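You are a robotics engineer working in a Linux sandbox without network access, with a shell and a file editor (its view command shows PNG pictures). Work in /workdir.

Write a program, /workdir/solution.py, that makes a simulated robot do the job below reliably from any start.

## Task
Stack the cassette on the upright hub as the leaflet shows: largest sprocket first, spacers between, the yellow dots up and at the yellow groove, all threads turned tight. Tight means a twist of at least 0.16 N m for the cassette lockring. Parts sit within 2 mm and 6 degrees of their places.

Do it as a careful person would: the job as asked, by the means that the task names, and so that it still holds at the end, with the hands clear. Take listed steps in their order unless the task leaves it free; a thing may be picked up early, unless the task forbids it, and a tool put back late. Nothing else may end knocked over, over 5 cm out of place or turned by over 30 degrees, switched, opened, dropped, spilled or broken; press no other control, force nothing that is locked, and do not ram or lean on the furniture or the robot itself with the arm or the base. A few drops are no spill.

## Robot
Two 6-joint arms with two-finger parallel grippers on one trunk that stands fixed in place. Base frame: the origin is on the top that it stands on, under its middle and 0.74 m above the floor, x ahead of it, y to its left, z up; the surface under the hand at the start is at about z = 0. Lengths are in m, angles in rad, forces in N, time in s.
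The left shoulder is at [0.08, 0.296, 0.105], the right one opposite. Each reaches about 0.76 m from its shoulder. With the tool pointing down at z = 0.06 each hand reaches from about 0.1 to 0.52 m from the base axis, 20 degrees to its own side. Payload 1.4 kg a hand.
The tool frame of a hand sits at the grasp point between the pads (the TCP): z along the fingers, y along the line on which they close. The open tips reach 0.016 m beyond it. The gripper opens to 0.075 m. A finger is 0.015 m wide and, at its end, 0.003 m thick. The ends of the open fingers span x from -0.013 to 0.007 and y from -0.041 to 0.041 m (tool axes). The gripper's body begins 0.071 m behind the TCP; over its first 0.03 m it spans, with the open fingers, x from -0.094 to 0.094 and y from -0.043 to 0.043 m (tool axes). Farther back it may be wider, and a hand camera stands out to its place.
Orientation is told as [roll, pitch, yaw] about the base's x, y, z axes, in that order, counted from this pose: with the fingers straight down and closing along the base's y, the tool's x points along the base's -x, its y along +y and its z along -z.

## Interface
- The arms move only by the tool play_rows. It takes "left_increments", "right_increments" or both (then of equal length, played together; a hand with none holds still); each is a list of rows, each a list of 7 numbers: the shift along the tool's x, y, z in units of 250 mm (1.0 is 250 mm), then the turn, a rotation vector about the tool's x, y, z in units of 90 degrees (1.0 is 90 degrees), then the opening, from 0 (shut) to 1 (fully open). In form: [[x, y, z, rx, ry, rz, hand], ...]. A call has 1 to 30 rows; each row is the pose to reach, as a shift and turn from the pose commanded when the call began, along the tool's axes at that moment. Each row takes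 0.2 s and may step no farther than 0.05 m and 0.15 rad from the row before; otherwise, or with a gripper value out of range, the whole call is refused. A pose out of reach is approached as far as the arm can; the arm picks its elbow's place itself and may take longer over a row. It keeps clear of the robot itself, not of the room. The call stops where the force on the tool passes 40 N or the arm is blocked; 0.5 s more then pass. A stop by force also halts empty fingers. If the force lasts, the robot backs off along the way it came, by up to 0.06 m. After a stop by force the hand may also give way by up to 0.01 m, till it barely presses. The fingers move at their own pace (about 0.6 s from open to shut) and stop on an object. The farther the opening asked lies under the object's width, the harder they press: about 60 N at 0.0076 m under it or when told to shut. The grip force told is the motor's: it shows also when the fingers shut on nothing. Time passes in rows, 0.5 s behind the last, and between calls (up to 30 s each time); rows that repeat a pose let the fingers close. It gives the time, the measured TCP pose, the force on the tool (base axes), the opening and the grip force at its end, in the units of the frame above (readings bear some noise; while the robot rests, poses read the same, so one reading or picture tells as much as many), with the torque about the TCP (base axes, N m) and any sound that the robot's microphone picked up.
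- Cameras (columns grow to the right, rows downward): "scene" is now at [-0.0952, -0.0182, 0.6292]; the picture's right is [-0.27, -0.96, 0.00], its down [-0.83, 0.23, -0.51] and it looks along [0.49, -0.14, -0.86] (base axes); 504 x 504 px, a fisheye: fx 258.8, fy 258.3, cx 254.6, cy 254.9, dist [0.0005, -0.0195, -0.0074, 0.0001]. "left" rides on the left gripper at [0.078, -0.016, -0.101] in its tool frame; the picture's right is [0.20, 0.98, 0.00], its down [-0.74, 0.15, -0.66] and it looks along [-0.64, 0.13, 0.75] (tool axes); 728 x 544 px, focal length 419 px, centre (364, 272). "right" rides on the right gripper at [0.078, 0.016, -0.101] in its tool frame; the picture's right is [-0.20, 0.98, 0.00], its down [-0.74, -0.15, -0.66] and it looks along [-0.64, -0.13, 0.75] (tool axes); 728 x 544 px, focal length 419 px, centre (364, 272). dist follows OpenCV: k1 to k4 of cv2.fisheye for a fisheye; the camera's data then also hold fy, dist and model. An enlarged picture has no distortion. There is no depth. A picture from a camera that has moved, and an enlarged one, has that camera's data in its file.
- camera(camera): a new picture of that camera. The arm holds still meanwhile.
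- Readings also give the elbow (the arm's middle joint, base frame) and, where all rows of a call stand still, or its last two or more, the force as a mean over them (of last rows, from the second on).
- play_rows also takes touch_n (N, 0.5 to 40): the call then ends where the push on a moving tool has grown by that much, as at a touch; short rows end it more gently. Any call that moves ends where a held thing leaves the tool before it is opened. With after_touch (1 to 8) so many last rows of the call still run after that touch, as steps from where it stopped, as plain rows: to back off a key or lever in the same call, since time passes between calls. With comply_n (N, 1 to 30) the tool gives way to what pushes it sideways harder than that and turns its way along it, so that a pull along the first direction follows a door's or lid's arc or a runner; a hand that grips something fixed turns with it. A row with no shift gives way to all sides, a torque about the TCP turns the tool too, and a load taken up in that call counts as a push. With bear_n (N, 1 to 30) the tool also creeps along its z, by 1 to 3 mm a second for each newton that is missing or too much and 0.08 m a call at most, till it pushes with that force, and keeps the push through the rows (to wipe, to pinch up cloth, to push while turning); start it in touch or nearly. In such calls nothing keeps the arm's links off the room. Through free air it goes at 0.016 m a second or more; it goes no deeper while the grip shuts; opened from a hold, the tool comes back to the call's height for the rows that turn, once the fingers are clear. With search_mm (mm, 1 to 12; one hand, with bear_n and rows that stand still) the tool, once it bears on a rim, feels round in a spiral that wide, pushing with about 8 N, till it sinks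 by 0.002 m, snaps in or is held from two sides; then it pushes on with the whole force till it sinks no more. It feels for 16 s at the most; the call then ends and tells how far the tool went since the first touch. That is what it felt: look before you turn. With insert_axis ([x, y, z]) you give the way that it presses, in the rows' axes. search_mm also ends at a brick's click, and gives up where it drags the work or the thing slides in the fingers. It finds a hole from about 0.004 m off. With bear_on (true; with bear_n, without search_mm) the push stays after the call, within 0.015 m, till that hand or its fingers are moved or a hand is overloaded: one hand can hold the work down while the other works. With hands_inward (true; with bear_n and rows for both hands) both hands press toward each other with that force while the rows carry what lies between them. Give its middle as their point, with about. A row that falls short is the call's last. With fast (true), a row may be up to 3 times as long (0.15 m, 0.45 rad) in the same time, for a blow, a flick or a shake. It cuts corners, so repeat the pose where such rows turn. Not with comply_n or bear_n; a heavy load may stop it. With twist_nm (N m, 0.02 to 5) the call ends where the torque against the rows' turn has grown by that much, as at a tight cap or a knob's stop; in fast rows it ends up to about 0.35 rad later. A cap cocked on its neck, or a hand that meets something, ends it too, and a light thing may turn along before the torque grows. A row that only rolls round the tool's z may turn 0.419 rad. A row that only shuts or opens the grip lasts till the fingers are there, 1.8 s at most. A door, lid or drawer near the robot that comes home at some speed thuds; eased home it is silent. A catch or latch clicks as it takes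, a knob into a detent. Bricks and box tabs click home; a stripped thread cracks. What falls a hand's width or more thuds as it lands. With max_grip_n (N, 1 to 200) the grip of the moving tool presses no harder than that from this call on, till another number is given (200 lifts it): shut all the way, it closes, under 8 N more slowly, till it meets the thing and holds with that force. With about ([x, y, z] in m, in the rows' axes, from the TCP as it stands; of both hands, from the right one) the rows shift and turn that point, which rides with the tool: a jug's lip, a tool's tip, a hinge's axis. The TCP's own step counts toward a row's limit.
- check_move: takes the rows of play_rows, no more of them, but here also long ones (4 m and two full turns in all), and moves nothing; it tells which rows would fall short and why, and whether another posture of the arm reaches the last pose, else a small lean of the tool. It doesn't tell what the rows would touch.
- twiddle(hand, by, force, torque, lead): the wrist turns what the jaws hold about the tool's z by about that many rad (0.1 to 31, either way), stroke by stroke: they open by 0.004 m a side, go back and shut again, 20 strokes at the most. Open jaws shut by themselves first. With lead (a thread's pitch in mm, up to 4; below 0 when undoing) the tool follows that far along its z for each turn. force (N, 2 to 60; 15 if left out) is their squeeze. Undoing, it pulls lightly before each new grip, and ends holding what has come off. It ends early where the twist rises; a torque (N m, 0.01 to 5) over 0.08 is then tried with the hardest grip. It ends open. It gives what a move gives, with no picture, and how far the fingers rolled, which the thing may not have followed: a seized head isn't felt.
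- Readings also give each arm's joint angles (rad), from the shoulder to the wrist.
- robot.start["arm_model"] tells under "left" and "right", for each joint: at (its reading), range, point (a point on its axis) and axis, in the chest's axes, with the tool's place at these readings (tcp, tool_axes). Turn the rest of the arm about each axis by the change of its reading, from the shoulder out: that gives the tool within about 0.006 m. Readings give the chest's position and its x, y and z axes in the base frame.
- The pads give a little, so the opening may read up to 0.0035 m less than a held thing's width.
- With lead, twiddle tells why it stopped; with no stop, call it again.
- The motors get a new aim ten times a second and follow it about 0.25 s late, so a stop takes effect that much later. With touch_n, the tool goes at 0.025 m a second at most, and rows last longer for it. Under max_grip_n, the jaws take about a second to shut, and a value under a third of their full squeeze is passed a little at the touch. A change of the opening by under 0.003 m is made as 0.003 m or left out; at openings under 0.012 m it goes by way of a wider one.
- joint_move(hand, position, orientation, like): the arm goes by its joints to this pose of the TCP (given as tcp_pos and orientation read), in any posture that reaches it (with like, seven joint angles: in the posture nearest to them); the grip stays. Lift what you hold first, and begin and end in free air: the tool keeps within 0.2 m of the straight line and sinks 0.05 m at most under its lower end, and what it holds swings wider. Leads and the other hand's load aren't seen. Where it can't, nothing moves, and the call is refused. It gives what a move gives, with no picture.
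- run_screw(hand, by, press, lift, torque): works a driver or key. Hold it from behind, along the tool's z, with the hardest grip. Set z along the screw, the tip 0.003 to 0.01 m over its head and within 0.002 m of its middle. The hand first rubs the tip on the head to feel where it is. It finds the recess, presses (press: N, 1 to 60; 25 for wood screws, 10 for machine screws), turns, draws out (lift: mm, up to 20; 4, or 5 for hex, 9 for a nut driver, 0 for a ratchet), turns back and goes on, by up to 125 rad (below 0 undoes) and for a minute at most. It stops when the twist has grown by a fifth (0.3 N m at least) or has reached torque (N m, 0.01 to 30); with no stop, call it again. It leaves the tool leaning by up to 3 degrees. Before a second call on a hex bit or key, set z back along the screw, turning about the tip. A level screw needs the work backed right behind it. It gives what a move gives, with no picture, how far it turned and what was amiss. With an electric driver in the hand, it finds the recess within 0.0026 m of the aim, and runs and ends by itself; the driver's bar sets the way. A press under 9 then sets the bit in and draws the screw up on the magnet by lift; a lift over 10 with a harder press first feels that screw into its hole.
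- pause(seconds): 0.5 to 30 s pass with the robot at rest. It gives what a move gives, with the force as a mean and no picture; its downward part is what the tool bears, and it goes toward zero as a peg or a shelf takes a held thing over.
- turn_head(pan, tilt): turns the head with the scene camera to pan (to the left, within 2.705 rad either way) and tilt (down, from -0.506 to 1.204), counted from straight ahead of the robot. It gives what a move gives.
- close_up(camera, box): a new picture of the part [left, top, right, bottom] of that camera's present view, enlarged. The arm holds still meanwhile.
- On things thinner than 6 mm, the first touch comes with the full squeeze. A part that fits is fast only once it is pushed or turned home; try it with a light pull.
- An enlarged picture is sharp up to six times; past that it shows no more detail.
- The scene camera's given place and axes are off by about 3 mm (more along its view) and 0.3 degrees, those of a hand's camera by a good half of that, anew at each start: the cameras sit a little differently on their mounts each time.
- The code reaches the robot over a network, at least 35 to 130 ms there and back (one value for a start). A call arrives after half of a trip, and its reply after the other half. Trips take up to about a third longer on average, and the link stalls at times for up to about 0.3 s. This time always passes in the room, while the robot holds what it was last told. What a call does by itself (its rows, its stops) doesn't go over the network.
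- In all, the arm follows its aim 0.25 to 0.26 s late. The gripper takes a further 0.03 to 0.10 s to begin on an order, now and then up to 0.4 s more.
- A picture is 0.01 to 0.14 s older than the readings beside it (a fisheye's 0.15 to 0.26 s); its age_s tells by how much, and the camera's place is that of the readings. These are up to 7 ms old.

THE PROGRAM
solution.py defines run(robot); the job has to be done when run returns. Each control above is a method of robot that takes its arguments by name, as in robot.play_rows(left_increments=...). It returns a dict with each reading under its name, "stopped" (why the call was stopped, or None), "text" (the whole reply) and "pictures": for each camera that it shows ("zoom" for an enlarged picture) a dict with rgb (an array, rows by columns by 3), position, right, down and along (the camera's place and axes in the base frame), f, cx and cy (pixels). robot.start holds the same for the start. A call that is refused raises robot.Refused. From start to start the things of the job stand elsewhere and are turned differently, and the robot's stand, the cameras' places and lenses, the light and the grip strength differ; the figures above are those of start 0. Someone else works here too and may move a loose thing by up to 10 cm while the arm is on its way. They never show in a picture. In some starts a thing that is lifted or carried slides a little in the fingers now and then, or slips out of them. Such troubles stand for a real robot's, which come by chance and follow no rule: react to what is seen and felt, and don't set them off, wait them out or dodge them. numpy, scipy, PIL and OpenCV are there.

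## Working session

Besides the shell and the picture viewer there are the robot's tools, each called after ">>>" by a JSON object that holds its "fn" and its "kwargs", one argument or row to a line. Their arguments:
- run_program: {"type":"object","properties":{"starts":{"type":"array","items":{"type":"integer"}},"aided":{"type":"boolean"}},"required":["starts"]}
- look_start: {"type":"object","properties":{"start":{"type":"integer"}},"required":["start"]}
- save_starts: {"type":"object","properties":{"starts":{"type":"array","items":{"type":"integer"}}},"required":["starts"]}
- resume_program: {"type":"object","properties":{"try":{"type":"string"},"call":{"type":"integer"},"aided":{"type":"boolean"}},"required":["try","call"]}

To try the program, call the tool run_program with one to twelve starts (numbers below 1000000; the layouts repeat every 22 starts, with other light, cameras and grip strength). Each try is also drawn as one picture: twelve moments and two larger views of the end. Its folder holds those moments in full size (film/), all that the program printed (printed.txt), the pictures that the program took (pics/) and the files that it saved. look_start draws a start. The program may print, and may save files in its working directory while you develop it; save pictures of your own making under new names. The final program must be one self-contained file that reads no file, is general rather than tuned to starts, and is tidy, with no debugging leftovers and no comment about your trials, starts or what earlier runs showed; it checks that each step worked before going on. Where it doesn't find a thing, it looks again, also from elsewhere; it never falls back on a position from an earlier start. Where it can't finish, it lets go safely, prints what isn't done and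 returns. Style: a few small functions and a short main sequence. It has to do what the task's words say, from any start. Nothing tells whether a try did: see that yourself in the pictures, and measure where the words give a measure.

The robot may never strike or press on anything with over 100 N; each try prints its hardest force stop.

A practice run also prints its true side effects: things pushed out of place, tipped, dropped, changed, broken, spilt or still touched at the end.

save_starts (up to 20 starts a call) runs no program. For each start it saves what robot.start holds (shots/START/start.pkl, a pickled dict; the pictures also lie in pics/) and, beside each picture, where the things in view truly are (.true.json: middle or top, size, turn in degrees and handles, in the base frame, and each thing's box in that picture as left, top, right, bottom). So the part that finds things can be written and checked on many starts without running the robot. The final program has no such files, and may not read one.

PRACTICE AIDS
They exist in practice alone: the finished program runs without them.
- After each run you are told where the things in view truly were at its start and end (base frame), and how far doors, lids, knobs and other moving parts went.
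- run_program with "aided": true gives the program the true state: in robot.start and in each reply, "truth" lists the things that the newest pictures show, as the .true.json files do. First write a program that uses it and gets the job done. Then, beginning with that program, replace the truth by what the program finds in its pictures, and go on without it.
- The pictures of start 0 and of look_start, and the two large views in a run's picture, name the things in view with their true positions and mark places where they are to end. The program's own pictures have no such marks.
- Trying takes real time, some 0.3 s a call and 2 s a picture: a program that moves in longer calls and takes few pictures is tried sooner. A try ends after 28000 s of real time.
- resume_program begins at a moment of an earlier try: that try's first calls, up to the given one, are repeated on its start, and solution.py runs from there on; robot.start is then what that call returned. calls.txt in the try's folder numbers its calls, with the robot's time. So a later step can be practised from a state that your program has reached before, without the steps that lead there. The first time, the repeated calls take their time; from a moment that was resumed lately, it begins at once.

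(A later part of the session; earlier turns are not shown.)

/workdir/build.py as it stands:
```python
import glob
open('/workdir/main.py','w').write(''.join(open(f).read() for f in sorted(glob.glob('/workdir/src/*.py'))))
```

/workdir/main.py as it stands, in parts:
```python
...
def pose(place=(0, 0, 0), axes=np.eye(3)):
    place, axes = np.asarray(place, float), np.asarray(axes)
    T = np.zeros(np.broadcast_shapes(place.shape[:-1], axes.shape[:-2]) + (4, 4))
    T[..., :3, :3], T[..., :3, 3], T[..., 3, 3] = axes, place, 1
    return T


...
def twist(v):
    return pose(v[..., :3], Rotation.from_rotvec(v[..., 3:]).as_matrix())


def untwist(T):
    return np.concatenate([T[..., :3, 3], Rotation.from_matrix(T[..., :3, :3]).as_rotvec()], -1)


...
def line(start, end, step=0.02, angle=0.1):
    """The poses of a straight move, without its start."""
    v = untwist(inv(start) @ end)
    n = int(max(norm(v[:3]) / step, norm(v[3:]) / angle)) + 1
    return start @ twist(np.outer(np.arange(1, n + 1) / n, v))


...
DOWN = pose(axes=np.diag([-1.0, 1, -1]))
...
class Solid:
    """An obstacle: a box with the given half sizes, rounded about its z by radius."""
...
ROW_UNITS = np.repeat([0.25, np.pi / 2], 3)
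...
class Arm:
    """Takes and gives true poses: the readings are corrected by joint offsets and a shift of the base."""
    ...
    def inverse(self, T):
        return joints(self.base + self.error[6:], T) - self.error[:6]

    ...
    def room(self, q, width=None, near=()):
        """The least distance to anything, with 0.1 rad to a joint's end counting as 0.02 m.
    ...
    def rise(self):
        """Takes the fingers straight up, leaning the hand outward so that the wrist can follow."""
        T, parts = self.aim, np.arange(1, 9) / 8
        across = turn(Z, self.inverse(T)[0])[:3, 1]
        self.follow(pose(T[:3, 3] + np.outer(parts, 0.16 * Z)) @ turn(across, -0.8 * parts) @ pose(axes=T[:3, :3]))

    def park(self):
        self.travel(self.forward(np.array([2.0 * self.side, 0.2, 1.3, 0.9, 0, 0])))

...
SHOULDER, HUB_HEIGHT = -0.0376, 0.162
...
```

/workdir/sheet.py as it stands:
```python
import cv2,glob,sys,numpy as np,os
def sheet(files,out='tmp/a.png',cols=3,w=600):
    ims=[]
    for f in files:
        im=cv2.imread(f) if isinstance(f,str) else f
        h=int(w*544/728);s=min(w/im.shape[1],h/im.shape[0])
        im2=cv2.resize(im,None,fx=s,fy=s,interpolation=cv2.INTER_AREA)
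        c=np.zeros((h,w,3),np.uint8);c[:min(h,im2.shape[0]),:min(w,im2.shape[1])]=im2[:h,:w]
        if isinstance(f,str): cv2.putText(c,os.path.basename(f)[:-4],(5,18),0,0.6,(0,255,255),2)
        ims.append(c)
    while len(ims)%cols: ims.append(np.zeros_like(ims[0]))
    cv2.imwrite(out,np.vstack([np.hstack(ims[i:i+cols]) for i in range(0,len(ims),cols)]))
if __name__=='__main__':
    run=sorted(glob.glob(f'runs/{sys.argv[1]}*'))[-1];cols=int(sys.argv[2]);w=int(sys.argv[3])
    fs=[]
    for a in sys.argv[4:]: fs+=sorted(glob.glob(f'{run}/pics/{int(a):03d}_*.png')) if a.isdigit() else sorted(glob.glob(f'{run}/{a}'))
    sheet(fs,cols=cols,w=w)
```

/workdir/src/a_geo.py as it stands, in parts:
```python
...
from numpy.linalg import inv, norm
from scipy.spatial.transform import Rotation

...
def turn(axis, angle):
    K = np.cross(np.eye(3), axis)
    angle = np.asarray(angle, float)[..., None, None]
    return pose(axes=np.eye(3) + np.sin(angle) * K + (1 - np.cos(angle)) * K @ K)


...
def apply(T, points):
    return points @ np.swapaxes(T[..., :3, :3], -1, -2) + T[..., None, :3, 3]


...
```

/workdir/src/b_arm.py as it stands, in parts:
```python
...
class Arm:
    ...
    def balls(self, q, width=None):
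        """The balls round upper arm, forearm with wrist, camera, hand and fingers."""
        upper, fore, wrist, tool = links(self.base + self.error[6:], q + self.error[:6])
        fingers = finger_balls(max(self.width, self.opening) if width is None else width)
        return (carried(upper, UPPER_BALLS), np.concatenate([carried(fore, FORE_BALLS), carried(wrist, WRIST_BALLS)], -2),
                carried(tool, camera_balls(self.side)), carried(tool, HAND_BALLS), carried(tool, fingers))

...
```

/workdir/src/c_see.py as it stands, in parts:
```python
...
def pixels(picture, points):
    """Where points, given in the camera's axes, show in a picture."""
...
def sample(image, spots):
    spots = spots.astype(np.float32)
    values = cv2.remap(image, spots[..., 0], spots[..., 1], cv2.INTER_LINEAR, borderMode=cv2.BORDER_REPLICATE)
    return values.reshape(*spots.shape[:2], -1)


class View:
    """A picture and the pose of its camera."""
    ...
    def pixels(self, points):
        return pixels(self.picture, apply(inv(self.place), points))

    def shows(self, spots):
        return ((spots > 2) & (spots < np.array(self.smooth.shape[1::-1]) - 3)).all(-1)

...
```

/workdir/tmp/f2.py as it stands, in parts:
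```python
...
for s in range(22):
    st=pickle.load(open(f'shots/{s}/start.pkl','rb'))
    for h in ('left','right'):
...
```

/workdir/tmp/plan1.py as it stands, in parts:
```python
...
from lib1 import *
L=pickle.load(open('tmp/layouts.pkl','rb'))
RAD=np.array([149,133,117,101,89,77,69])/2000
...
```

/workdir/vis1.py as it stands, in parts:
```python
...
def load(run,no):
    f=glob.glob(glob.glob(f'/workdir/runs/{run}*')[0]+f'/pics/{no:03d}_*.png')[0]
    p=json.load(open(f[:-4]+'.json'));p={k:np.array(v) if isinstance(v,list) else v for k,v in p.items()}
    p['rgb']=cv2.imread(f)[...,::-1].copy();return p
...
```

```bash
cd /workdir && cat > fake.py <<'E'
import sys; sys.path.insert(0,'/workdir')
from main import *
import pickle,time
np.set_printoptions(precision=3,suppress=True,linewidth=200)
class Fake:
    def __init__(s,n):
        s.start=pickle.load(open(f'/workdir/shots/{n}/start.pkl','rb'));s.r=dict(s.start);s.rows=0
    def camera(s,camera):
        p=s.start['pictures'].get(camera)
        return dict(s.r,pictures={camera:p})
    def play_rows(s,**kw):
        for h in ('left','right'):
            if h+'_increments' in kw:
                rows=np.array(kw[h+'_increments']);s.rows+=len(rows)
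                T0=pose(s.r[h+'_tcp_pos'],Rotation.from_euler('xyz',s.r[h+'_orientation']).as_matrix())@DOWN
                Ts=np.concatenate([T0[None],T0@twist(rows[:,:6]*ROW_UNITS)]);st=untwist(inv(Ts[:-1])@Ts[1:])
                assert norm(st[:,:3],axis=1).max()<0.05 and norm(st[:,3:],axis=1).max()<0.15
                T=Ts[-1]@DOWN;s.r=dict(s.r);s.r[h+'_tcp_pos']=T[:3,3];s.r[h+'_orientation']=Rotation.from_matrix(T[:3,:3]).as_euler('xyz');s.r[h+'_gripper_width']=rows[-1,6]*0.075;s.r['stopped']=None
        return s.r
E
python3 - <<'E'
from fake import *
for n in range(22):
    robot=Fake(n);t=time.time()
    obs={'table':Solid(pose([0,0,-0.5]),[3,3,0.5]),'things':Solid(pose([0.63,0,0]),[0.5,3,0.18])}
    L,R=[Arm(robot,h,lambda:obs) for h in ('left','right')];L.other,R.other=R,L
    for a in (L,R): a.rise()
    o=[(a.inverse(a.aim),a.room(a.inverse(a.aim))) for a in (L,R)]
    for a in (L,R): a.park()
    print(n,*o[0],*o[1],robot.rows,round(time.time()-t,2))
print(L.aim)
E
```

```text
0 [-0.209 -0.152  1.449  1.069 -0.003 -0.209] 0.01883767336969292 [ 0.007 -0.157  1.48   1.048  0.007 -0.007] 0.018943790950824248 69 0.69
1 [-0.007 -0.178  1.533  1.011 -0.003 -0.007] 0.02038043760260614 [-1.086 -0.238  1.645  0.925 -0.007 -1.082] 0.02635662662040742 56 0.38
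2 [-0.006 -0.177  1.534  1.008 -0.003 -0.006] 0.020341498212547195 [ 0.006 -0.157  1.482  1.046  0.001  0.008] 0.01892295297802119 65 0.64
3 [-0.006 -0.178  1.536  1.003 -0.005 -0.006] 0.020422148991902346 [ 0.006 -0.155  1.482  1.043  0.001  0.011] 0.01882481063406808 62 0.66
4 [-0.007 -0.174  1.526  1.016 -0.002 -0.009] 0.020121483201294622 [-0.882 -0.507  1.772  1.069 -0.012 -0.88 ] 0.03690894899071343 57 0.38
5 [-0.008 -0.457  1.639  1.179 -0.    -0.008] 0.038880550661289294 [ 0.005 -0.156  1.482  1.045  0.004  0.005] 0.018851379110109624 65 0.39
6 [-0.007 -0.184  1.558  0.989 -0.005 -0.004] 0.020814955049925955 [ 0.006 -0.159  1.492  1.034  0.005  0.004] 0.019063511180475702 64 0.64
7 [-0.007 -0.18   1.547  0.998 -0.003 -0.007] 0.02056204730732695 [ 0.006 -0.158  1.487  1.041  0.003  0.004] 0.019006278716234094 64 0.67
8 [-0.007 -0.176  1.532  1.009 -0.003 -0.007] 0.02028079533491981 [ 0.006 -0.156  1.481  1.046  0.003  0.006] 0.018877995250704917 64 0.69
9 [-0.006 -0.14   1.418  1.089 -0.003 -0.006] 0.01775857522223604 [ 0.006 -0.157  1.483  1.045  0.005  0.003] 0.018952146071216237 63 0.64
10 [-0.006 -0.161  1.485  1.044 -0.004 -0.006] 0.01924813031136611 [-0.943 -0.51   1.754  1.089 -0.009 -0.94 ] 0.03631675936797855 56 0.4
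11 [-0.007 -0.177  1.536  1.001 -0.004 -0.007] 0.02035262153805443 [ 0.006 -0.154  1.474  1.053  0.005  0.004] 0.018759554218131615 66 0.64
12 [-0.006 -0.18   1.54   1.007 -0.004 -0.006] 0.020530301570095867 [ 0.007 -0.159  1.491  1.037  0.005 -0.007] 0.019073508455619094 64 0.6
13 [-0.007 -0.177  1.533  1.012 -0.004 -0.007] 0.020351263637140606 [-0.545 -0.45   1.716  1.078 -0.004 -0.543] 0.03693602590558679 59 0.36
14 [-0.007 -0.168  1.508  1.02  -0.002 -0.007] 0.019708390851797132 [ 0.007 -0.156  1.478  1.049  0.003  0.003] 0.018884103569235457 64 0.62
15 [-0.006 -0.179  1.538  1.002 -0.005 -0.004] 0.0204932432986387 [ 0.007 -0.158  1.488  1.039  0.004  0.007] 0.01898863515280206 66 0.64
16 [-0.005 -0.159  1.479  1.039  0.009 -0.008] 0.0191112716400487 [ 0.008 -0.458  1.652  1.168  0.002  0.006] 0.03893021197338901 65 0.37
17 [-0.006 -0.14   1.394  1.09   0.011 -0.01 ] 0.01773659281625698 [ 0.006 -0.154  1.478  1.049  0.003  0.008] 0.018767149235572024 65 0.64
18 [-0.006 -0.176  1.529  1.005 -0.003 -0.006] 0.020227309138676576 [-0.932 -0.519  1.783  1.069 -0.012 -0.93 ] 0.03678149000854617 55 0.4
19 [-0.007 -0.179  1.541  1.003 -0.002 -0.007] 0.020483238589031706 [ 0.006 -0.157  1.488  1.041  0.002  0.006] 0.01897915302429757 65 0.65
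20 [-0.006 -0.176  1.533  1.002 -0.002 -0.008] 0.020286636349670907 [ 0.007 -0.153  1.465  1.067  0.003  0.007] 0.018661944947491217 65 0.65
21 [-0.006 -0.178  1.534  1.004 -0.005 -0.004] 0.020361484492694183 [ 0.007 -0.155  1.477  1.05   0.004  0.007] 0.0187818047505696 63 0.71
[[ 0.307 -0.909 -0.281 -0.124]
 [-0.671 -0.416  0.614  0.702]
 [-0.675  0.    -0.737  0.234]
 [ 0.     0.     0.     1.   ]]
```

```bash
cd /workdir && sed -i 's/2.0 \* self.side, 0.2, 1.3, 0.9, 0, 0/2.0 * self.side, 0.1, 1.15, 0.9, 0, 0/' src/b_arm.py && python3 build.py && cat > solution.py <<'E'
import sys; sys.path.insert(0,'/workdir')
from main import *
import pickle
def run(robot):
    obs={'table':Solid(pose([0,0,-0.5]),[3,3,0.5]),'things':Solid(pose([0.63,0,0]),[0.5,3,0.18])}
    L,R=[Arm(robot,h,lambda:obs) for h in ('left','right')];L.other,R.other=R,L
    for a in (L,R): a.rise()
    for a in (L,R): a.park()
    out=[]
    for pan in (0.0,-0.9):
        r=robot.turn_head(pan=pan,tilt=1.0);robot.pause(seconds=0.5);r=robot.camera(camera='scene');p=r['pictures']['scene']
        tiles=[robot.close_up(camera='scene',box=[u-90,v-90,u+90,v+90])['pictures']['zoom'] for u,v in ((170,252),(334,252))]
        out.append((p,r['truth'],tiles))
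    pickle.dump(out,open('out.pkl','wb'))
E
```

```text
(no output)
```

>>> {"fn": "run_program", "kwargs": {
  "starts": [9,10,16],
  "aided": true
}}

```text
start 9: the program ran to its end; ended at 22 s after 16 calls; force stops 0; side effects: none; picture: runs/024_start9/film.png
truly, at the start (base frame, m): thirty six tooth sprocket middle [0.506, 0.307, 0.086], turned 90.0 degrees; thirty two tooth sprocket middle [0.467, 0.307, 0.078], turned 90.0 degrees; twenty eight tooth sprocket middle [0.429, 0.307, 0.07], turned 90.0 degrees; sprocket spacer middle [0.354, -0.199, 0.027], turned -91.0 degrees; twenty four tooth sprocket middle [0.391, 0.307, 0.062], turned 90.0 degrees; sprocket spacer middle [0.352, -0.271, 0.027], turned -91.0 degrees; twenty one tooth sprocket middle [0.352, 0.308, 0.056], turned 90.0 degrees; sprocket spacer middle [0.351, -0.343, 0.027], turned -91.0 degrees; eighteen tooth sprocket middle [0.314, 0.308, 0.05], turned 90.0 degrees; sixteen tooth sprocket middle [0.276, 0.308, 0.046], turned 90.0 degrees; fourteen tooth sprocket middle [0.206, -0.063, 0.025], turned -91.0 degrees; twelve tooth sprocket middle [0.203, -0.153, 0.025], turned -91.0 degrees; eleven tooth sprocket middle [0.201, -0.238, 0.026], turned -91.0 degrees; cassette lockring middle [0.199, -0.323, 0.025], turned -91.0 degrees; sprocket board middle [0.39, 0.308, 0.014], turned -90.0 degrees; spacer board middle [0.274, -0.197, 0.015], turned -91.0 degrees
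truly, at the end (base frame, m): thirty six tooth sprocket middle [0.506, 0.307, 0.086], turned 90.0 degrees; sprocket spacer middle [0.358, -0.055, 0.027], turned -91.0 degrees; thirty two tooth sprocket middle [0.467, 0.307, 0.078], turned 90.0 degrees; sprocket spacer middle [0.356, -0.127, 0.027], turned -91.0 degrees; twenty eight tooth sprocket middle [0.429, 0.307, 0.07], turned 90.0 degrees; twenty four tooth sprocket middle [0.391, 0.307, 0.062], turned 90.0 degrees; twenty one tooth sprocket middle [0.352, 0.308, 0.056], turned 90.0 degrees; eighteen tooth sprocket middle [0.314, 0.308, 0.05], turned 90.0 degrees; sprocket spacer middle [0.287, -0.089, 0.027], turned -91.0 degrees; sixteen tooth sprocket middle [0.276, 0.308, 0.046], turned 90.0 degrees; sprocket spacer middle [0.285, -0.161, 0.027], turned -91.0 degrees; fourteen tooth sprocket middle [0.206, -0.063, 0.025], turned -91.0 degrees; twelve tooth sprocket middle [0.203, -0.153, 0.025], turned -91.0 degrees; eleven tooth sprocket middle [0.201, -0.238, 0.026], turned -91.0 degrees; cassette lockring middle [0.199, -0.323, 0.025], turned -91.0 degrees

start 10: the program ran to its end; ended at 20 s after 16 calls; force stops 0; side effects: none; picture: runs/024_start10/film.png
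truly, at the start (base frame, m): thirty six tooth sprocket middle [0.313, 0.044, 0.086], turned 102.0 degrees; sprocket spacer middle [0.329, -0.344, 0.027], turned -91.0 degrees; thirty two tooth sprocket middle [0.275, 0.036, 0.078], turned 102.0 degrees; sprocket spacer middle [0.328, -0.416, 0.027], turned -91.0 degrees; twenty eight tooth sprocket middle [0.238, 0.029, 0.07], turned 102.0 degrees; sprocket spacer middle [0.327, -0.488, 0.027], turned -91.0 degrees; twenty four tooth sprocket middle [0.201, 0.021, 0.062], turned 102.0 degrees; sprocket spacer middle [0.326, -0.56, 0.027], turned -91.0 degrees; twenty one tooth sprocket middle [0.162, 0.013, 0.056], turned 102.0 degrees; sprocket spacer middle [0.325, -0.632, 0.027], turned -91.0 degrees; eighteen tooth sprocket middle [0.125, 0.005, 0.05], turned 102.0 degrees; sprocket spacer middle [0.259, -0.38, 0.027], turned -91.0 degrees; sixteen tooth sprocket middle [0.088, -0.003, 0.046], turned 102.0 degrees; sprocket spacer middle [0.258, -0.452, 0.027], turned -91.0 degrees; fourteen tooth sprocket middle [0.177, -0.354, 0.025], turned -91.0 degrees; sprocket spacer middle [0.257, -0.524, 0.027], turned -91.0 degrees
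truly, at the end (base frame, m): thirty six tooth sprocket middle [0.313, 0.044, 0.086], turned 102.0 degrees; thirty two tooth sprocket middle [0.275, 0.036, 0.078], turned 102.0 degrees; twenty eight tooth sprocket middle [0.238, 0.029, 0.07], turned 102.0 degrees; twenty four tooth sprocket middle [0.201, 0.021, 0.062], turned 102.0 degrees; sprocket spacer middle [0.326, -0.56, 0.027], turned -91.0 degrees; twenty one tooth sprocket middle [0.162, 0.013, 0.056], turned 102.0 degrees; sprocket spacer middle [0.325, -0.632, 0.027], turned -91.0 degrees; eighteen tooth sprocket middle [0.125, 0.005, 0.05], turned 102.0 degrees; sixteen tooth sprocket middle [0.088, -0.003, 0.046], turned 102.0 degrees; sprocket spacer middle [0.258, -0.452, 0.027], turned -91.0 degrees; fourteen tooth sprocket middle [0.177, -0.354, 0.025], turned -91.0 degrees; sprocket spacer middle [0.257, -0.524, 0.027], turned -91.0 degrees; twelve tooth sprocket middle [0.176, -0.444, 0.025], turned -91.0 degrees; sprocket spacer middle [0.256, -0.596, 0.027], turned -91.0 degrees

start 16: the program ran to its end; ended at 22 s after 16 calls; force stops 0; side effects: none; picture: runs/024_start16/film.png
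truly, at the start (base frame, m): thirty six tooth sprocket middle [0.382, -0.173, 0.086], turned 102.0 degrees; thirty two tooth sprocket middle [0.345, -0.181, 0.078], turned 102.0 degrees; twenty eight tooth sprocket middle [0.307, -0.189, 0.07], turned 102.0 degrees; twenty four tooth sprocket middle [0.27, -0.197, 0.062], turned 102.0 degrees; twenty one tooth sprocket middle [0.232, -0.206, 0.056], turned 102.0 degrees; eighteen tooth sprocket middle [0.195, -0.214, 0.05], turned 102.0 degrees; sixteen tooth sprocket middle [0.158, -0.222, 0.046], turned 102.0 degrees; fourteen tooth sprocket middle [0.129, -0.539, 0.025], turned -115.0 degrees; twelve tooth sprocket middle [0.091, -0.621, 0.025], turned -115.0 degrees; cassette lockring middle [0.02, -0.775, 0.025], turned -115.0 degrees; pedal leaflet middle [0.549, 0.275, 0.133], turned -90.0 degrees; sprocket board middle [0.269, -0.197, 0.014], turned -78.0 degrees; red pedal body middle [0.375, 0.525, 0.06], turned -90.0 degrees; amber reflector middle [0.3, 0.077, 0.039], turned -90.0 degrees; left pedal board middle [0.28, 0.525, 0.021], turned -90.0 degrees; red pedal body middle [0.375, 0.025, 0.06], turned -90.0 degrees
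truly, at the end (base frame, m): thirty six tooth sprocket middle [0.382, -0.173, 0.086], turned 102.0 degrees; sprocket spacer middle [0.272, -0.592, 0.027], turned -115.0 degrees; thirty two tooth sprocket middle [0.345, -0.181, 0.078], turned 102.0 degrees; twenty eight tooth sprocket middle [0.307, -0.189, 0.07], turned 102.0 degrees; twenty four tooth sprocket middle [0.27, -0.197, 0.062], turned 102.0 degrees; twenty one tooth sprocket middle [0.232, -0.206, 0.056], turned 102.0 degrees; sprocket spacer middle [0.151, -0.853, 0.027], turned -115.0 degrees; eighteen tooth sprocket middle [0.195, -0.214, 0.05], turned 102.0 degrees; sixteen tooth sprocket middle [0.158, -0.222, 0.046], turned 102.0 degrees; fourteen tooth sprocket middle [0.129, -0.539, 0.025], turned -115.0 degrees; sprocket spacer middle [0.133, -0.726, 0.027], turned -115.0 degrees; twelve tooth sprocket middle [0.091, -0.621, 0.025], turned -115.0 degrees; sprocket spacer middle [0.102, -0.791, 0.027], turned -115.0 degrees; eleven tooth sprocket middle [0.055, -0.698, 0.026], turned -115.0 degrees; cassette lockring middle [0.02, -0.775, 0.025], turned -115.0 degrees; spacer board middle [0.139, -0.689, 0.015], turned -115.0 degrees
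```

```bash
cd /workdir && python3 - <<'E'
import pickle,glob,cv2
from sheet import sheet
ims=[]
for s in (9,10,16):
    O=pickle.load(open(glob.glob(f'runs/024_start{s}/out.pkl')[0],'rb'))
    ims+=[O[0][0]['rgb'][...,::-1],O[1][0]['rgb'][...,::-1],O[0][2][1]['rgb'][...,::-1]]
    print(O[0][0]['position'],O[1][0]['position'],O[0][2][0]['rgb'].shape,O[0][2][0]['f'])
    print([(t['name'],t['centre'],t['size'],t['yaw']) for t in O[0][1] if 'leaf' in t['name'] or 'board' in t['name']])
import numpy as np
cv2.imwrite('tmp/a.png',np.vstack([np.hstack([cv2.resize(i,(480,480)) for i in ims[k:k+3]]) for k in (0,3,6)]))
E
```

```text
[-0.0904 -0.      0.6317] [-0.1167 -0.0545  0.6317] (504, 504, 3) 571.7
[]
[-0.0904 -0.      0.6316] [-0.1168 -0.0545  0.6317] (504, 504, 3) 571.7
[]
[-0.0903  0.      0.6318] [-0.1167 -0.0546  0.6318] (504, 504, 3) 571.7
[('spacer board', [0.139, -0.689, 0.015], [0.35, 0.23, 0.029], -115.0)]
```

View /workdir/tmp/a.png

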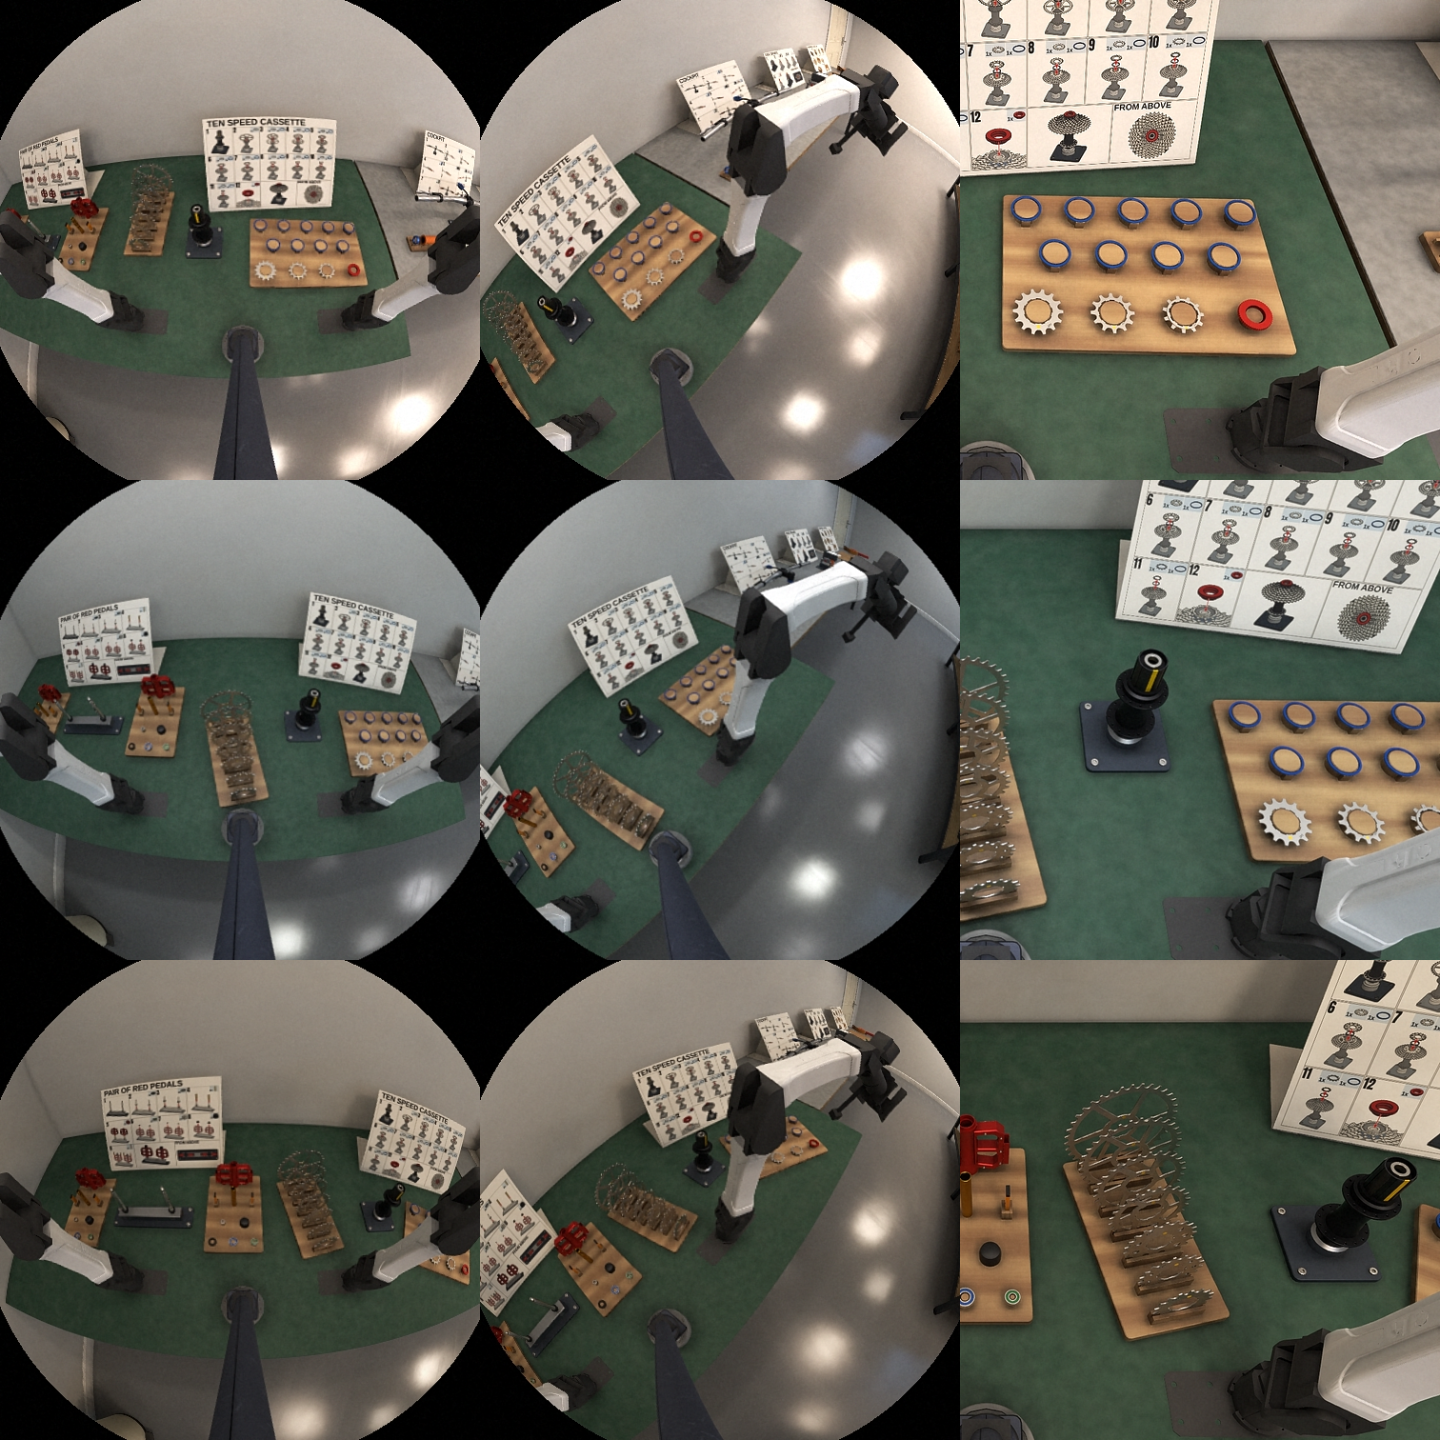

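```bash
cd /workdir && python3 - <<'E'
from fake import *
import json,glob
L=pickle.load(open('tmp/layouts.pkl','rb'))
seen=set()
for f in glob.glob('shots/*/pics/*.true.json'):
    for t in json.load(open(f))['things']:
        if t['name'] not in seen and ('pedal' in t['name'] or 'amber' in t['name'] or 'bronze' in t['name'] or 'board' in t['name']): seen.add(t['name']);print(t)
ims=[]
for s in range(22):
    p=pickle.load(open(f'shots/{s}/start.pkl','rb'))['pictures']['scene'];v=View(p);h=L[s]['hub']
    xs,ys=np.meshgrid(h[0]+np.arange(0.35,-0.25,-0.003),h[1]+np.arange(0.55,-0.55,-0.003),indexing='ij')
    im=sample(p['rgb'],v.pixels(np.dstack([xs,ys,0*xs]))).copy()
    for d in (0,0.1,0.2): cv2.line(im,(0,int((0.35-d)/.003)),(400,int((0.35-d)/.003)),(255,0,255) if d else (0,255,255),1)
    cv2.putText(im,str(s),(5,20),0,0.7,(255,255,0),2);ims.append(im[...,::-1])
ims+=[0*ims[0]]*2
cv2.imwrite('tmp/a.png',np.vstack([np.hstack(ims[i:i+4]) for i in range(0,24,4)]))
E
```

```text
{'name': 'amber reflector', 'centre': [0.35, 0.323, 0.039], 'size': [0.005, 0.014, 0.054], 'yaw': -90.0, 'tilt': 0, 'foot_top_z': [0.012, 0.066]}
{'name': 'red pedal body', 'centre': [0.425, 0.375, 0.06], 'size': [0.11, 0.03, 0.096], 'yaw': -90.0, 'tilt': 0, 'foot_top_z': [0.012, 0.108], 'box': [107, 256, 142, 280]}
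{'name': 'sprocket board', 'centre': [0.39, 0.308, 0.014], 'size': [0.13, 0.26, 0.028], 'yaw': -90.0, 'tilt': 0, 'foot_top_z': [0.0, 0.028], 'box': [94, 217, 134, 299]}
{'name': 'spacer board', 'centre': [0.274, -0.197, 0.015], 'size': [0.35, 0.23, 0.029], 'yaw': -91.0, 'tilt': 0, 'foot_top_z': [0.0, 0.029], 'box': [215, 207, 341, 297]}
{'name': 'bronze sleeve', 'centre': [0.35, 0.275, 0.053], 'size': [0.015, 0.015, 0.082], 'yaw': -90.0, 'tilt': 0, 'foot_top_z': [0.012, 0.094], 'box': [58, 275, 77, 290]}
{'name': 'pedal leaflet', 'centre': [0.549, 0.275, 0.133], 'size': [0.42, 0.193, 0.265], 'yaw': -90.0, 'tilt': 0, 'foot_top_z': [0.0, 0.265], 'box': [-25, 262, 119, 465]}
{'name': 'left pedal board', 'centre': [0.28, 0.525, 0.021], 'size': [0.16, 0.26, 0.042], 'yaw': -90.0, 'tilt': 0, 'foot_top_z': [0.0, 0.042], 'box': [5, 403, 44, 452]}
```

View /workdir/tmp/a.png

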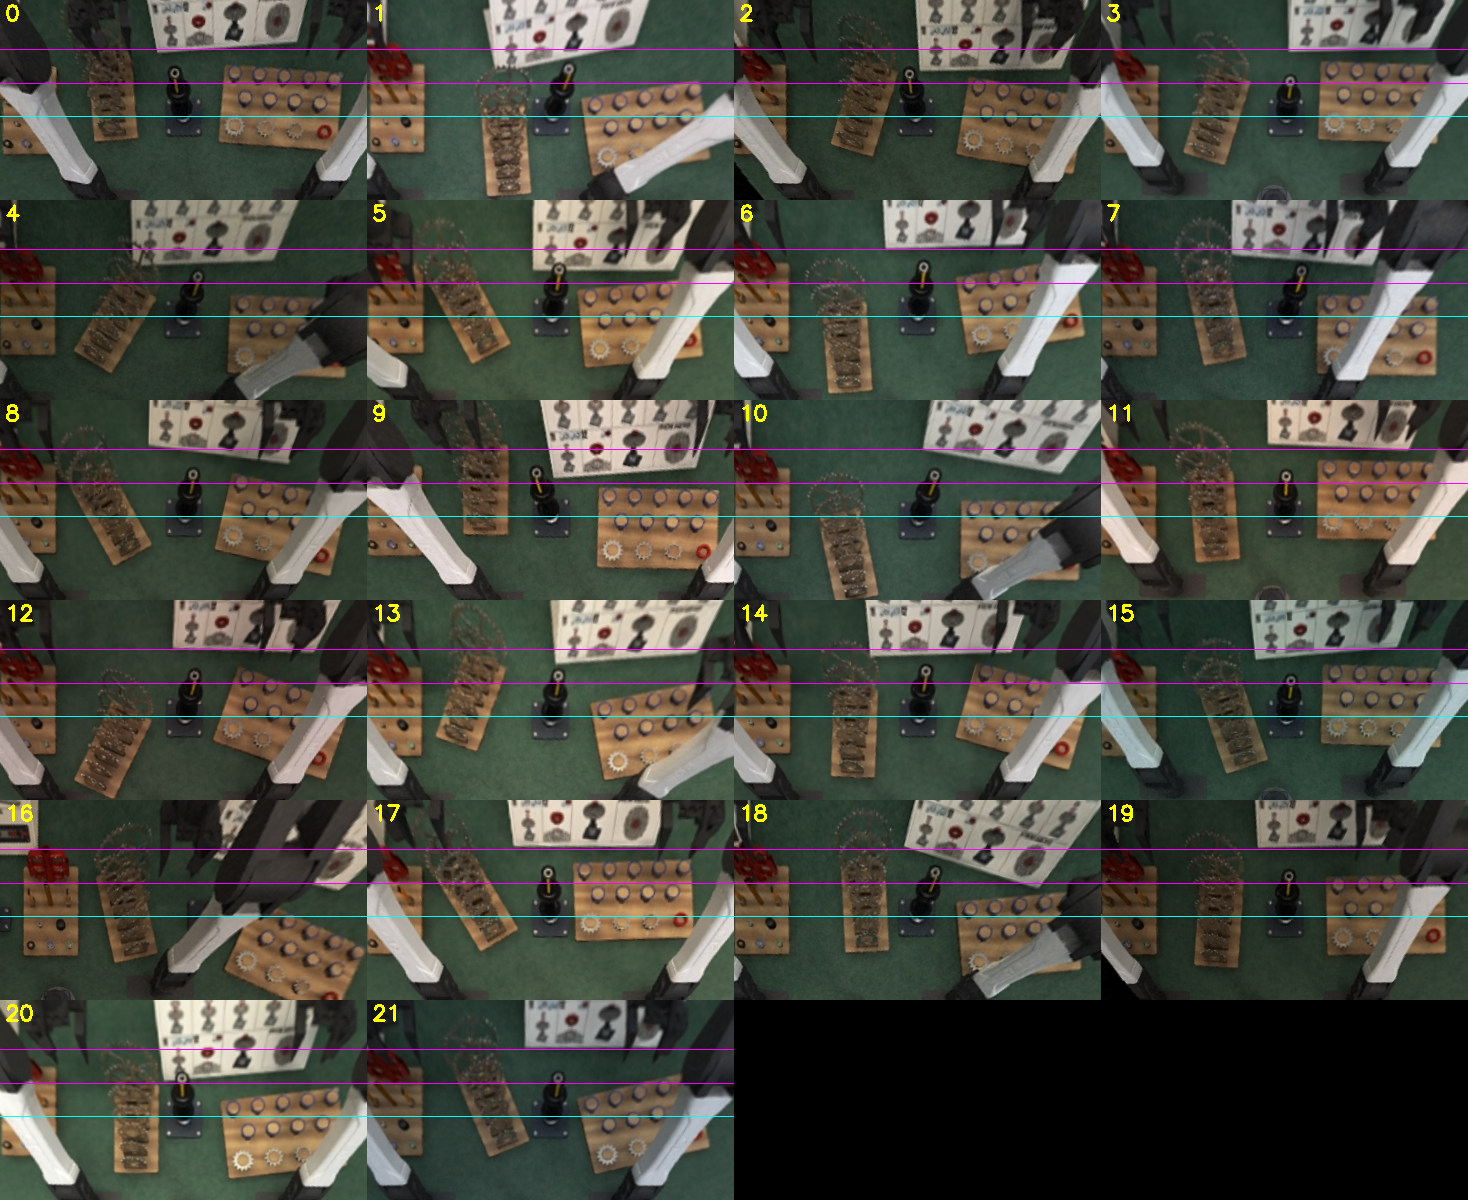

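```bash
cd /workdir && sed -i 's/2.0 \* self.side, 0.1, 1.15, 0.9, 0, 0/2.4 * self.side, 0.45, 0.95, 0.7, 0, 0/' src/b_arm.py && sed -i 's/^from scipy.spatial/from scipy import ndimage\nfrom scipy.spatial/' src/a_geo.py && cat > src/e_survey.py <<'E'


# ---------------------------------------------------------------- the bench, seen from the head

CELL = 0.004
GROUND = np.stack(np.meshgrid(np.arange(-0.12, 0.76, CELL), np.arange(-1.04, 0.72, CELL), 0, indexing="ij"), -1)[:, :, 0]
RACK_HALF, BOARD_HALF = (0.13, 0.065), (0.115, 0.175)
# Places on the board, from its middle: x points from the sprockets' row to the spacers.
SPROCKET_PEGS = {14: (-0.071, 0.132, 0.025), 12: (-0.071, 0.042, 0.025), 11: (-0.071, -0.043, 0.025)}
LOCKRING_PEG = (-0.071, -0.128, 0.030)
SPACER_PEGS = [(0.011, 0.108 - 0.072 * i, 0.0272) for i in range(4)] + [(0.081, 0.144 - 0.072 * i, 0.0272) for i in range(5)]


def colours(view, height):
    """Maps of the bench at that height: where it shows mat, wood, paper and yellow."""
    spots = view.pixels(GROUND + height * Z)
    rgb = sample(view.smooth, spots) * view.shows(spots)[..., None]
    total = rgb.sum(-1) + 0.02
    red, green, blue = np.moveaxis(rgb, -1, 0) / total
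    mat = green - red > 0.035
    return {"mat": mat, "wood": (red - green > 0.03) & (red - green < 0.2) & (green - blue > 0.045),
            "paper": (total > 1.7 * np.median(total[mat])) & (abs(red - blue) < 0.09) & ~mat,
            "yellow": (np.minimum(red, green) - blue) * total}


def find_plank(wood, half, open_end=0.0):
    """The pose of the wooden rectangle with these half sizes, and how well it fits.

    That much of its far end may be hidden."""
    span = np.arange(-60, 61) * CELL
    spots = np.stack(np.meshgrid(span, span, 0, indexing="ij"), -1)[:, :, 0]
    found = []
    for angle in np.radians(np.arange(-50, 50, 1.5)):
        local = apply(turn(Z, -angle), spots)
        out = (abs(local[..., :2]) - half).max(-1)
        shown = local[..., 0] < half[0] - open_end if open_end else True
        border = shown * np.clip(-out / CELL * 2, -1, 1) * (abs(out) < 0.014)
        pattern = border / abs(border).sum() + 0.5 * (out < 0) / (out < 0).sum()
        score = cv2.filter2D(wood.astype(np.float32), -1, pattern.astype(np.float32), borderType=cv2.BORDER_CONSTANT)
        best = np.unravel_index(score.argmax(), score.shape)
        found.append((pose(GROUND[best]) @ turn(Z, angle), score[best]))
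    return max(found, key=lambda candidate: candidate[1])


def yellow_spots(view, count=8):
    """Places where the hub may stand: thin yellow marks at the height of its groove."""
    yellow = colours(view, HUB_HEIGHT - 0.018)["yellow"]
    ridge = ndimage.gaussian_filter(yellow, 1) - ndimage.maximum_filter(ndimage.minimum_filter(yellow, 4), 8)
    ridge[(ridge < ndimage.maximum_filter(ridge, 9)) | (GROUND[..., 0] < 0.12)] = -1
    return GROUND.reshape(-1, 3)[np.argsort(-ridge.ravel())[:count]] + (0.016, 0, HUB_HEIGHT)


class Clutter:
    """Whatever else stands on the bench: leaflets that lean back, and things up to a hand's width high."""

    def __init__(self, view, known):
        low = colours(view, 0.05)
        other = ~low["mat"] & ~low["wood"] & (GROUND[..., 0] > 0.2)
        paper = colours(view, 0)["paper"] & (GROUND[..., 0] > 0.2)
        eye = view.place[:3, 3]
        for mask, level_of_map in ((other, 0.05), (paper, 0)):
            heights = (np.arange(0, 0.19, 0.015) - level_of_map) / (eye[2] - level_of_map)
            spots = GROUND[mask] + level_of_map * Z
            sight = spots[:, None] + heights[:, None] * (eye - spots)[:, None]
            sight = np.concatenate([sight, np.full(sight.shape[:2] + (1,), 0.02)], -1)
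            mask[mask] = np.min([solid.gap(sight) for solid in known], 0) > 0
        paper = ndimage.binary_opening(paper, iterations=2)
        behind = np.cumsum(np.maximum.accumulate(paper), 0) * CELL
        height = np.maximum(0.11 * ndimage.binary_opening(other, iterations=2), np.minimum(1.9 * behind, 0.28))
        filled = height[::2, ::2, None] > np.arange(0.004, 0.45, 2 * CELL)
        self.distance = ndimage.distance_transform_edt(~filled) * 2 * CELL - CELL

    def gap(self, balls):
        cells = np.moveaxis((balls[..., :3] - GROUND[0, 0] - 0.004 * Z) / (2 * CELL), -1, 0)
        return (ndimage.map_coordinates(self.distance, cells, order=1, mode="nearest") - balls[..., 3]).min(-1)
E
python3 build.py && cat > tmp/s2.py <<'E'
import sys; sys.path.insert(0,'/workdir')
from fake import *
import glob
L=pickle.load(open('tmp/layouts.pkl','rb'))
def truths(s):
    l=L[s%22];a=np.radians(l['byaw']+90);B=pose([*l['s14'][:2],0])@turn(Z,a)@pose([0.071,-0.132,0])
    d=l['s36']-l['s16'];Rk=pose([*(l['s36']+l['s16'])[:2]/2,0])@turn(Z,np.arctan2(d[1],d[0]));return B,Rk,l['hub']
if __name__=='__main__':
  cases=[(s,pickle.load(open(f'runs/024_start{s}/out.pkl','rb'))[0][0]) for s in (9,10,16)]+[(s,pickle.load(open(f'shots/{s}/start.pkl','rb'))['pictures']['scene']) for s in range(24)]
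  for s,p in cases:
    v=View(p);t=time.time();w=colours(v,0.012)['wood'];B0,R0,h=truths(s)
    B,sb=find_plank(w,BOARD_HALF);Rk,sr=find_plank(w,RACK_HALF,0.06)
    f=lambda A,B:(untwist(inv(A)@B)[[0,1,5]]*[1e3,1e3,57]).round(1)
    ys=yellow_spots(v);d=norm(ys[:,:2]-h[:2],axis=1)
    print(s,'board',f(B0,B),round(sb,2),'rack',f(R0,Rk),round(sr,2),'hub',d.argmin(),round(d.min()*1000),round(time.time()-t,2))
E
python3 tmp/s2.py
```

```text
9 board [-2.7  0.2 -1. ] 0.77 rack [-3.   0.5 -0.2] 0.92 hub 0 3 0.81
10 board [-9.7  3.  -1. ] 0.56 rack [-8.4  1.2 -0.3] 0.93 hub 0 15 0.77
16 board [-153.3  608.9   22.9] 0.58 rack [-2.5 -2.  -0.8] 0.91 hub 0 71 0.74
0 board [-3.8 -4.7  0. ] 0.77 rack [-8.3 -8.3  0.5] 0.92 hub 0 2 0.74
1 board [-2.2  3.7 -0.5] 0.53 rack [-4.4  1.3 -0.5] 0.95 hub 0 1 0.76
2 board [-8.2  6.   0.5] 0.65 rack [-11.5   3.3  -0.1] 0.93 hub 0 6 0.75
3 board [-4.1 -7.7 -0. ] 0.57 rack [ -3.  -10.8  -0.1] 0.94 hub 0 2 0.76
4 board [-1.6  7.3 -0. ] 0.51 rack [0.4 0.3 0.4] 0.94 hub 0 5 0.77
5 board [-4.1  3.3 -0.5] 0.64 rack [-5.8  0.8 -0. ] 0.94 hub 0 2 0.75
6 board [ 4.   4.7 -0.5] 0.54 rack [ 3.6  1.2 -0.2] 0.94 hub 0 5 0.75
7 board [-0.8  6.2  2. ] 0.52 rack [-3.7  1.8 -0.6] 0.87 hub 0 5 0.74
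8 board [2.3 1.1 0.5] 0.63 rack [ 1.8 -3.9  0.2] 0.95 hub 0 3 0.78
9 board [-2.7  0.2 -1. ] 0.73 rack [-7.  -3.5 -0.2] 0.91 hub 0 3 0.78
10 board [-9.8  7.   2. ] 0.45 rack [-7.6  5.2  1.2] 0.92 hub 0 11 0.78
11 board [-5.8  7.1  2. ] 0.67 rack [-7.4  1.1 -0.7] 0.92 hub 0 8 0.73
12 board [-9.6 -0.2  0.5] 0.58 rack [-7.4 -5.3  0.1] 0.88 hub 0 4 0.76
13 board [-0.1 -1.   0.5] 0.64 rack [-3.  -2.1  0.8] 0.91 hub 0 14 0.75
14 board [-9.3  4.  -1. ] 0.61 rack [-2.1  3.9  1.5] 0.94 hub 0 4 0.75
15 board [ 2.7 -1.5 -1.5] 0.51 rack [7.6 0.7 0.7] 0.62 hub 0 6 0.74
16 board [-3.6 -5.4  0.5] 0.79 rack [-1.6  1.9 -0.8] 0.92 hub 7 75 0.7
17 board [-7.5  2.7 -1. ] 0.85 rack [-9.2  3.2 -0.3] 0.94 hub 0 11 0.74
18 board [-2.9  3.6  0.5] 0.49 rack [-5.6 -1.7 -0.5] 0.94 hub 0 12 0.69
19 board [-3.2  2.8 -0. ] 0.6 rack [-3.6  1.8  0.5] 0.94 hub 0 8 0.68
20 board [4.7 0.4 1. ] 0.71 rack [ 0.6 -7.   0. ] 0.95 hub 0 6 0.66
21 board [-1.8  5.2 -0. ] 0.48 rack [-4.6 -0.8 -0.3] 0.88 hub 0 11 0.69
22 board [-0.2 -0.3  0. ] 0.76 rack [ 0.4 -1.  -1. ] 0.93 hub 0 9 0.68
23 board [ 6.3  6.4 -0.5] 0.67 rack [-0.4  1.  -0.5] 0.94 hub 0 4 0.66
```

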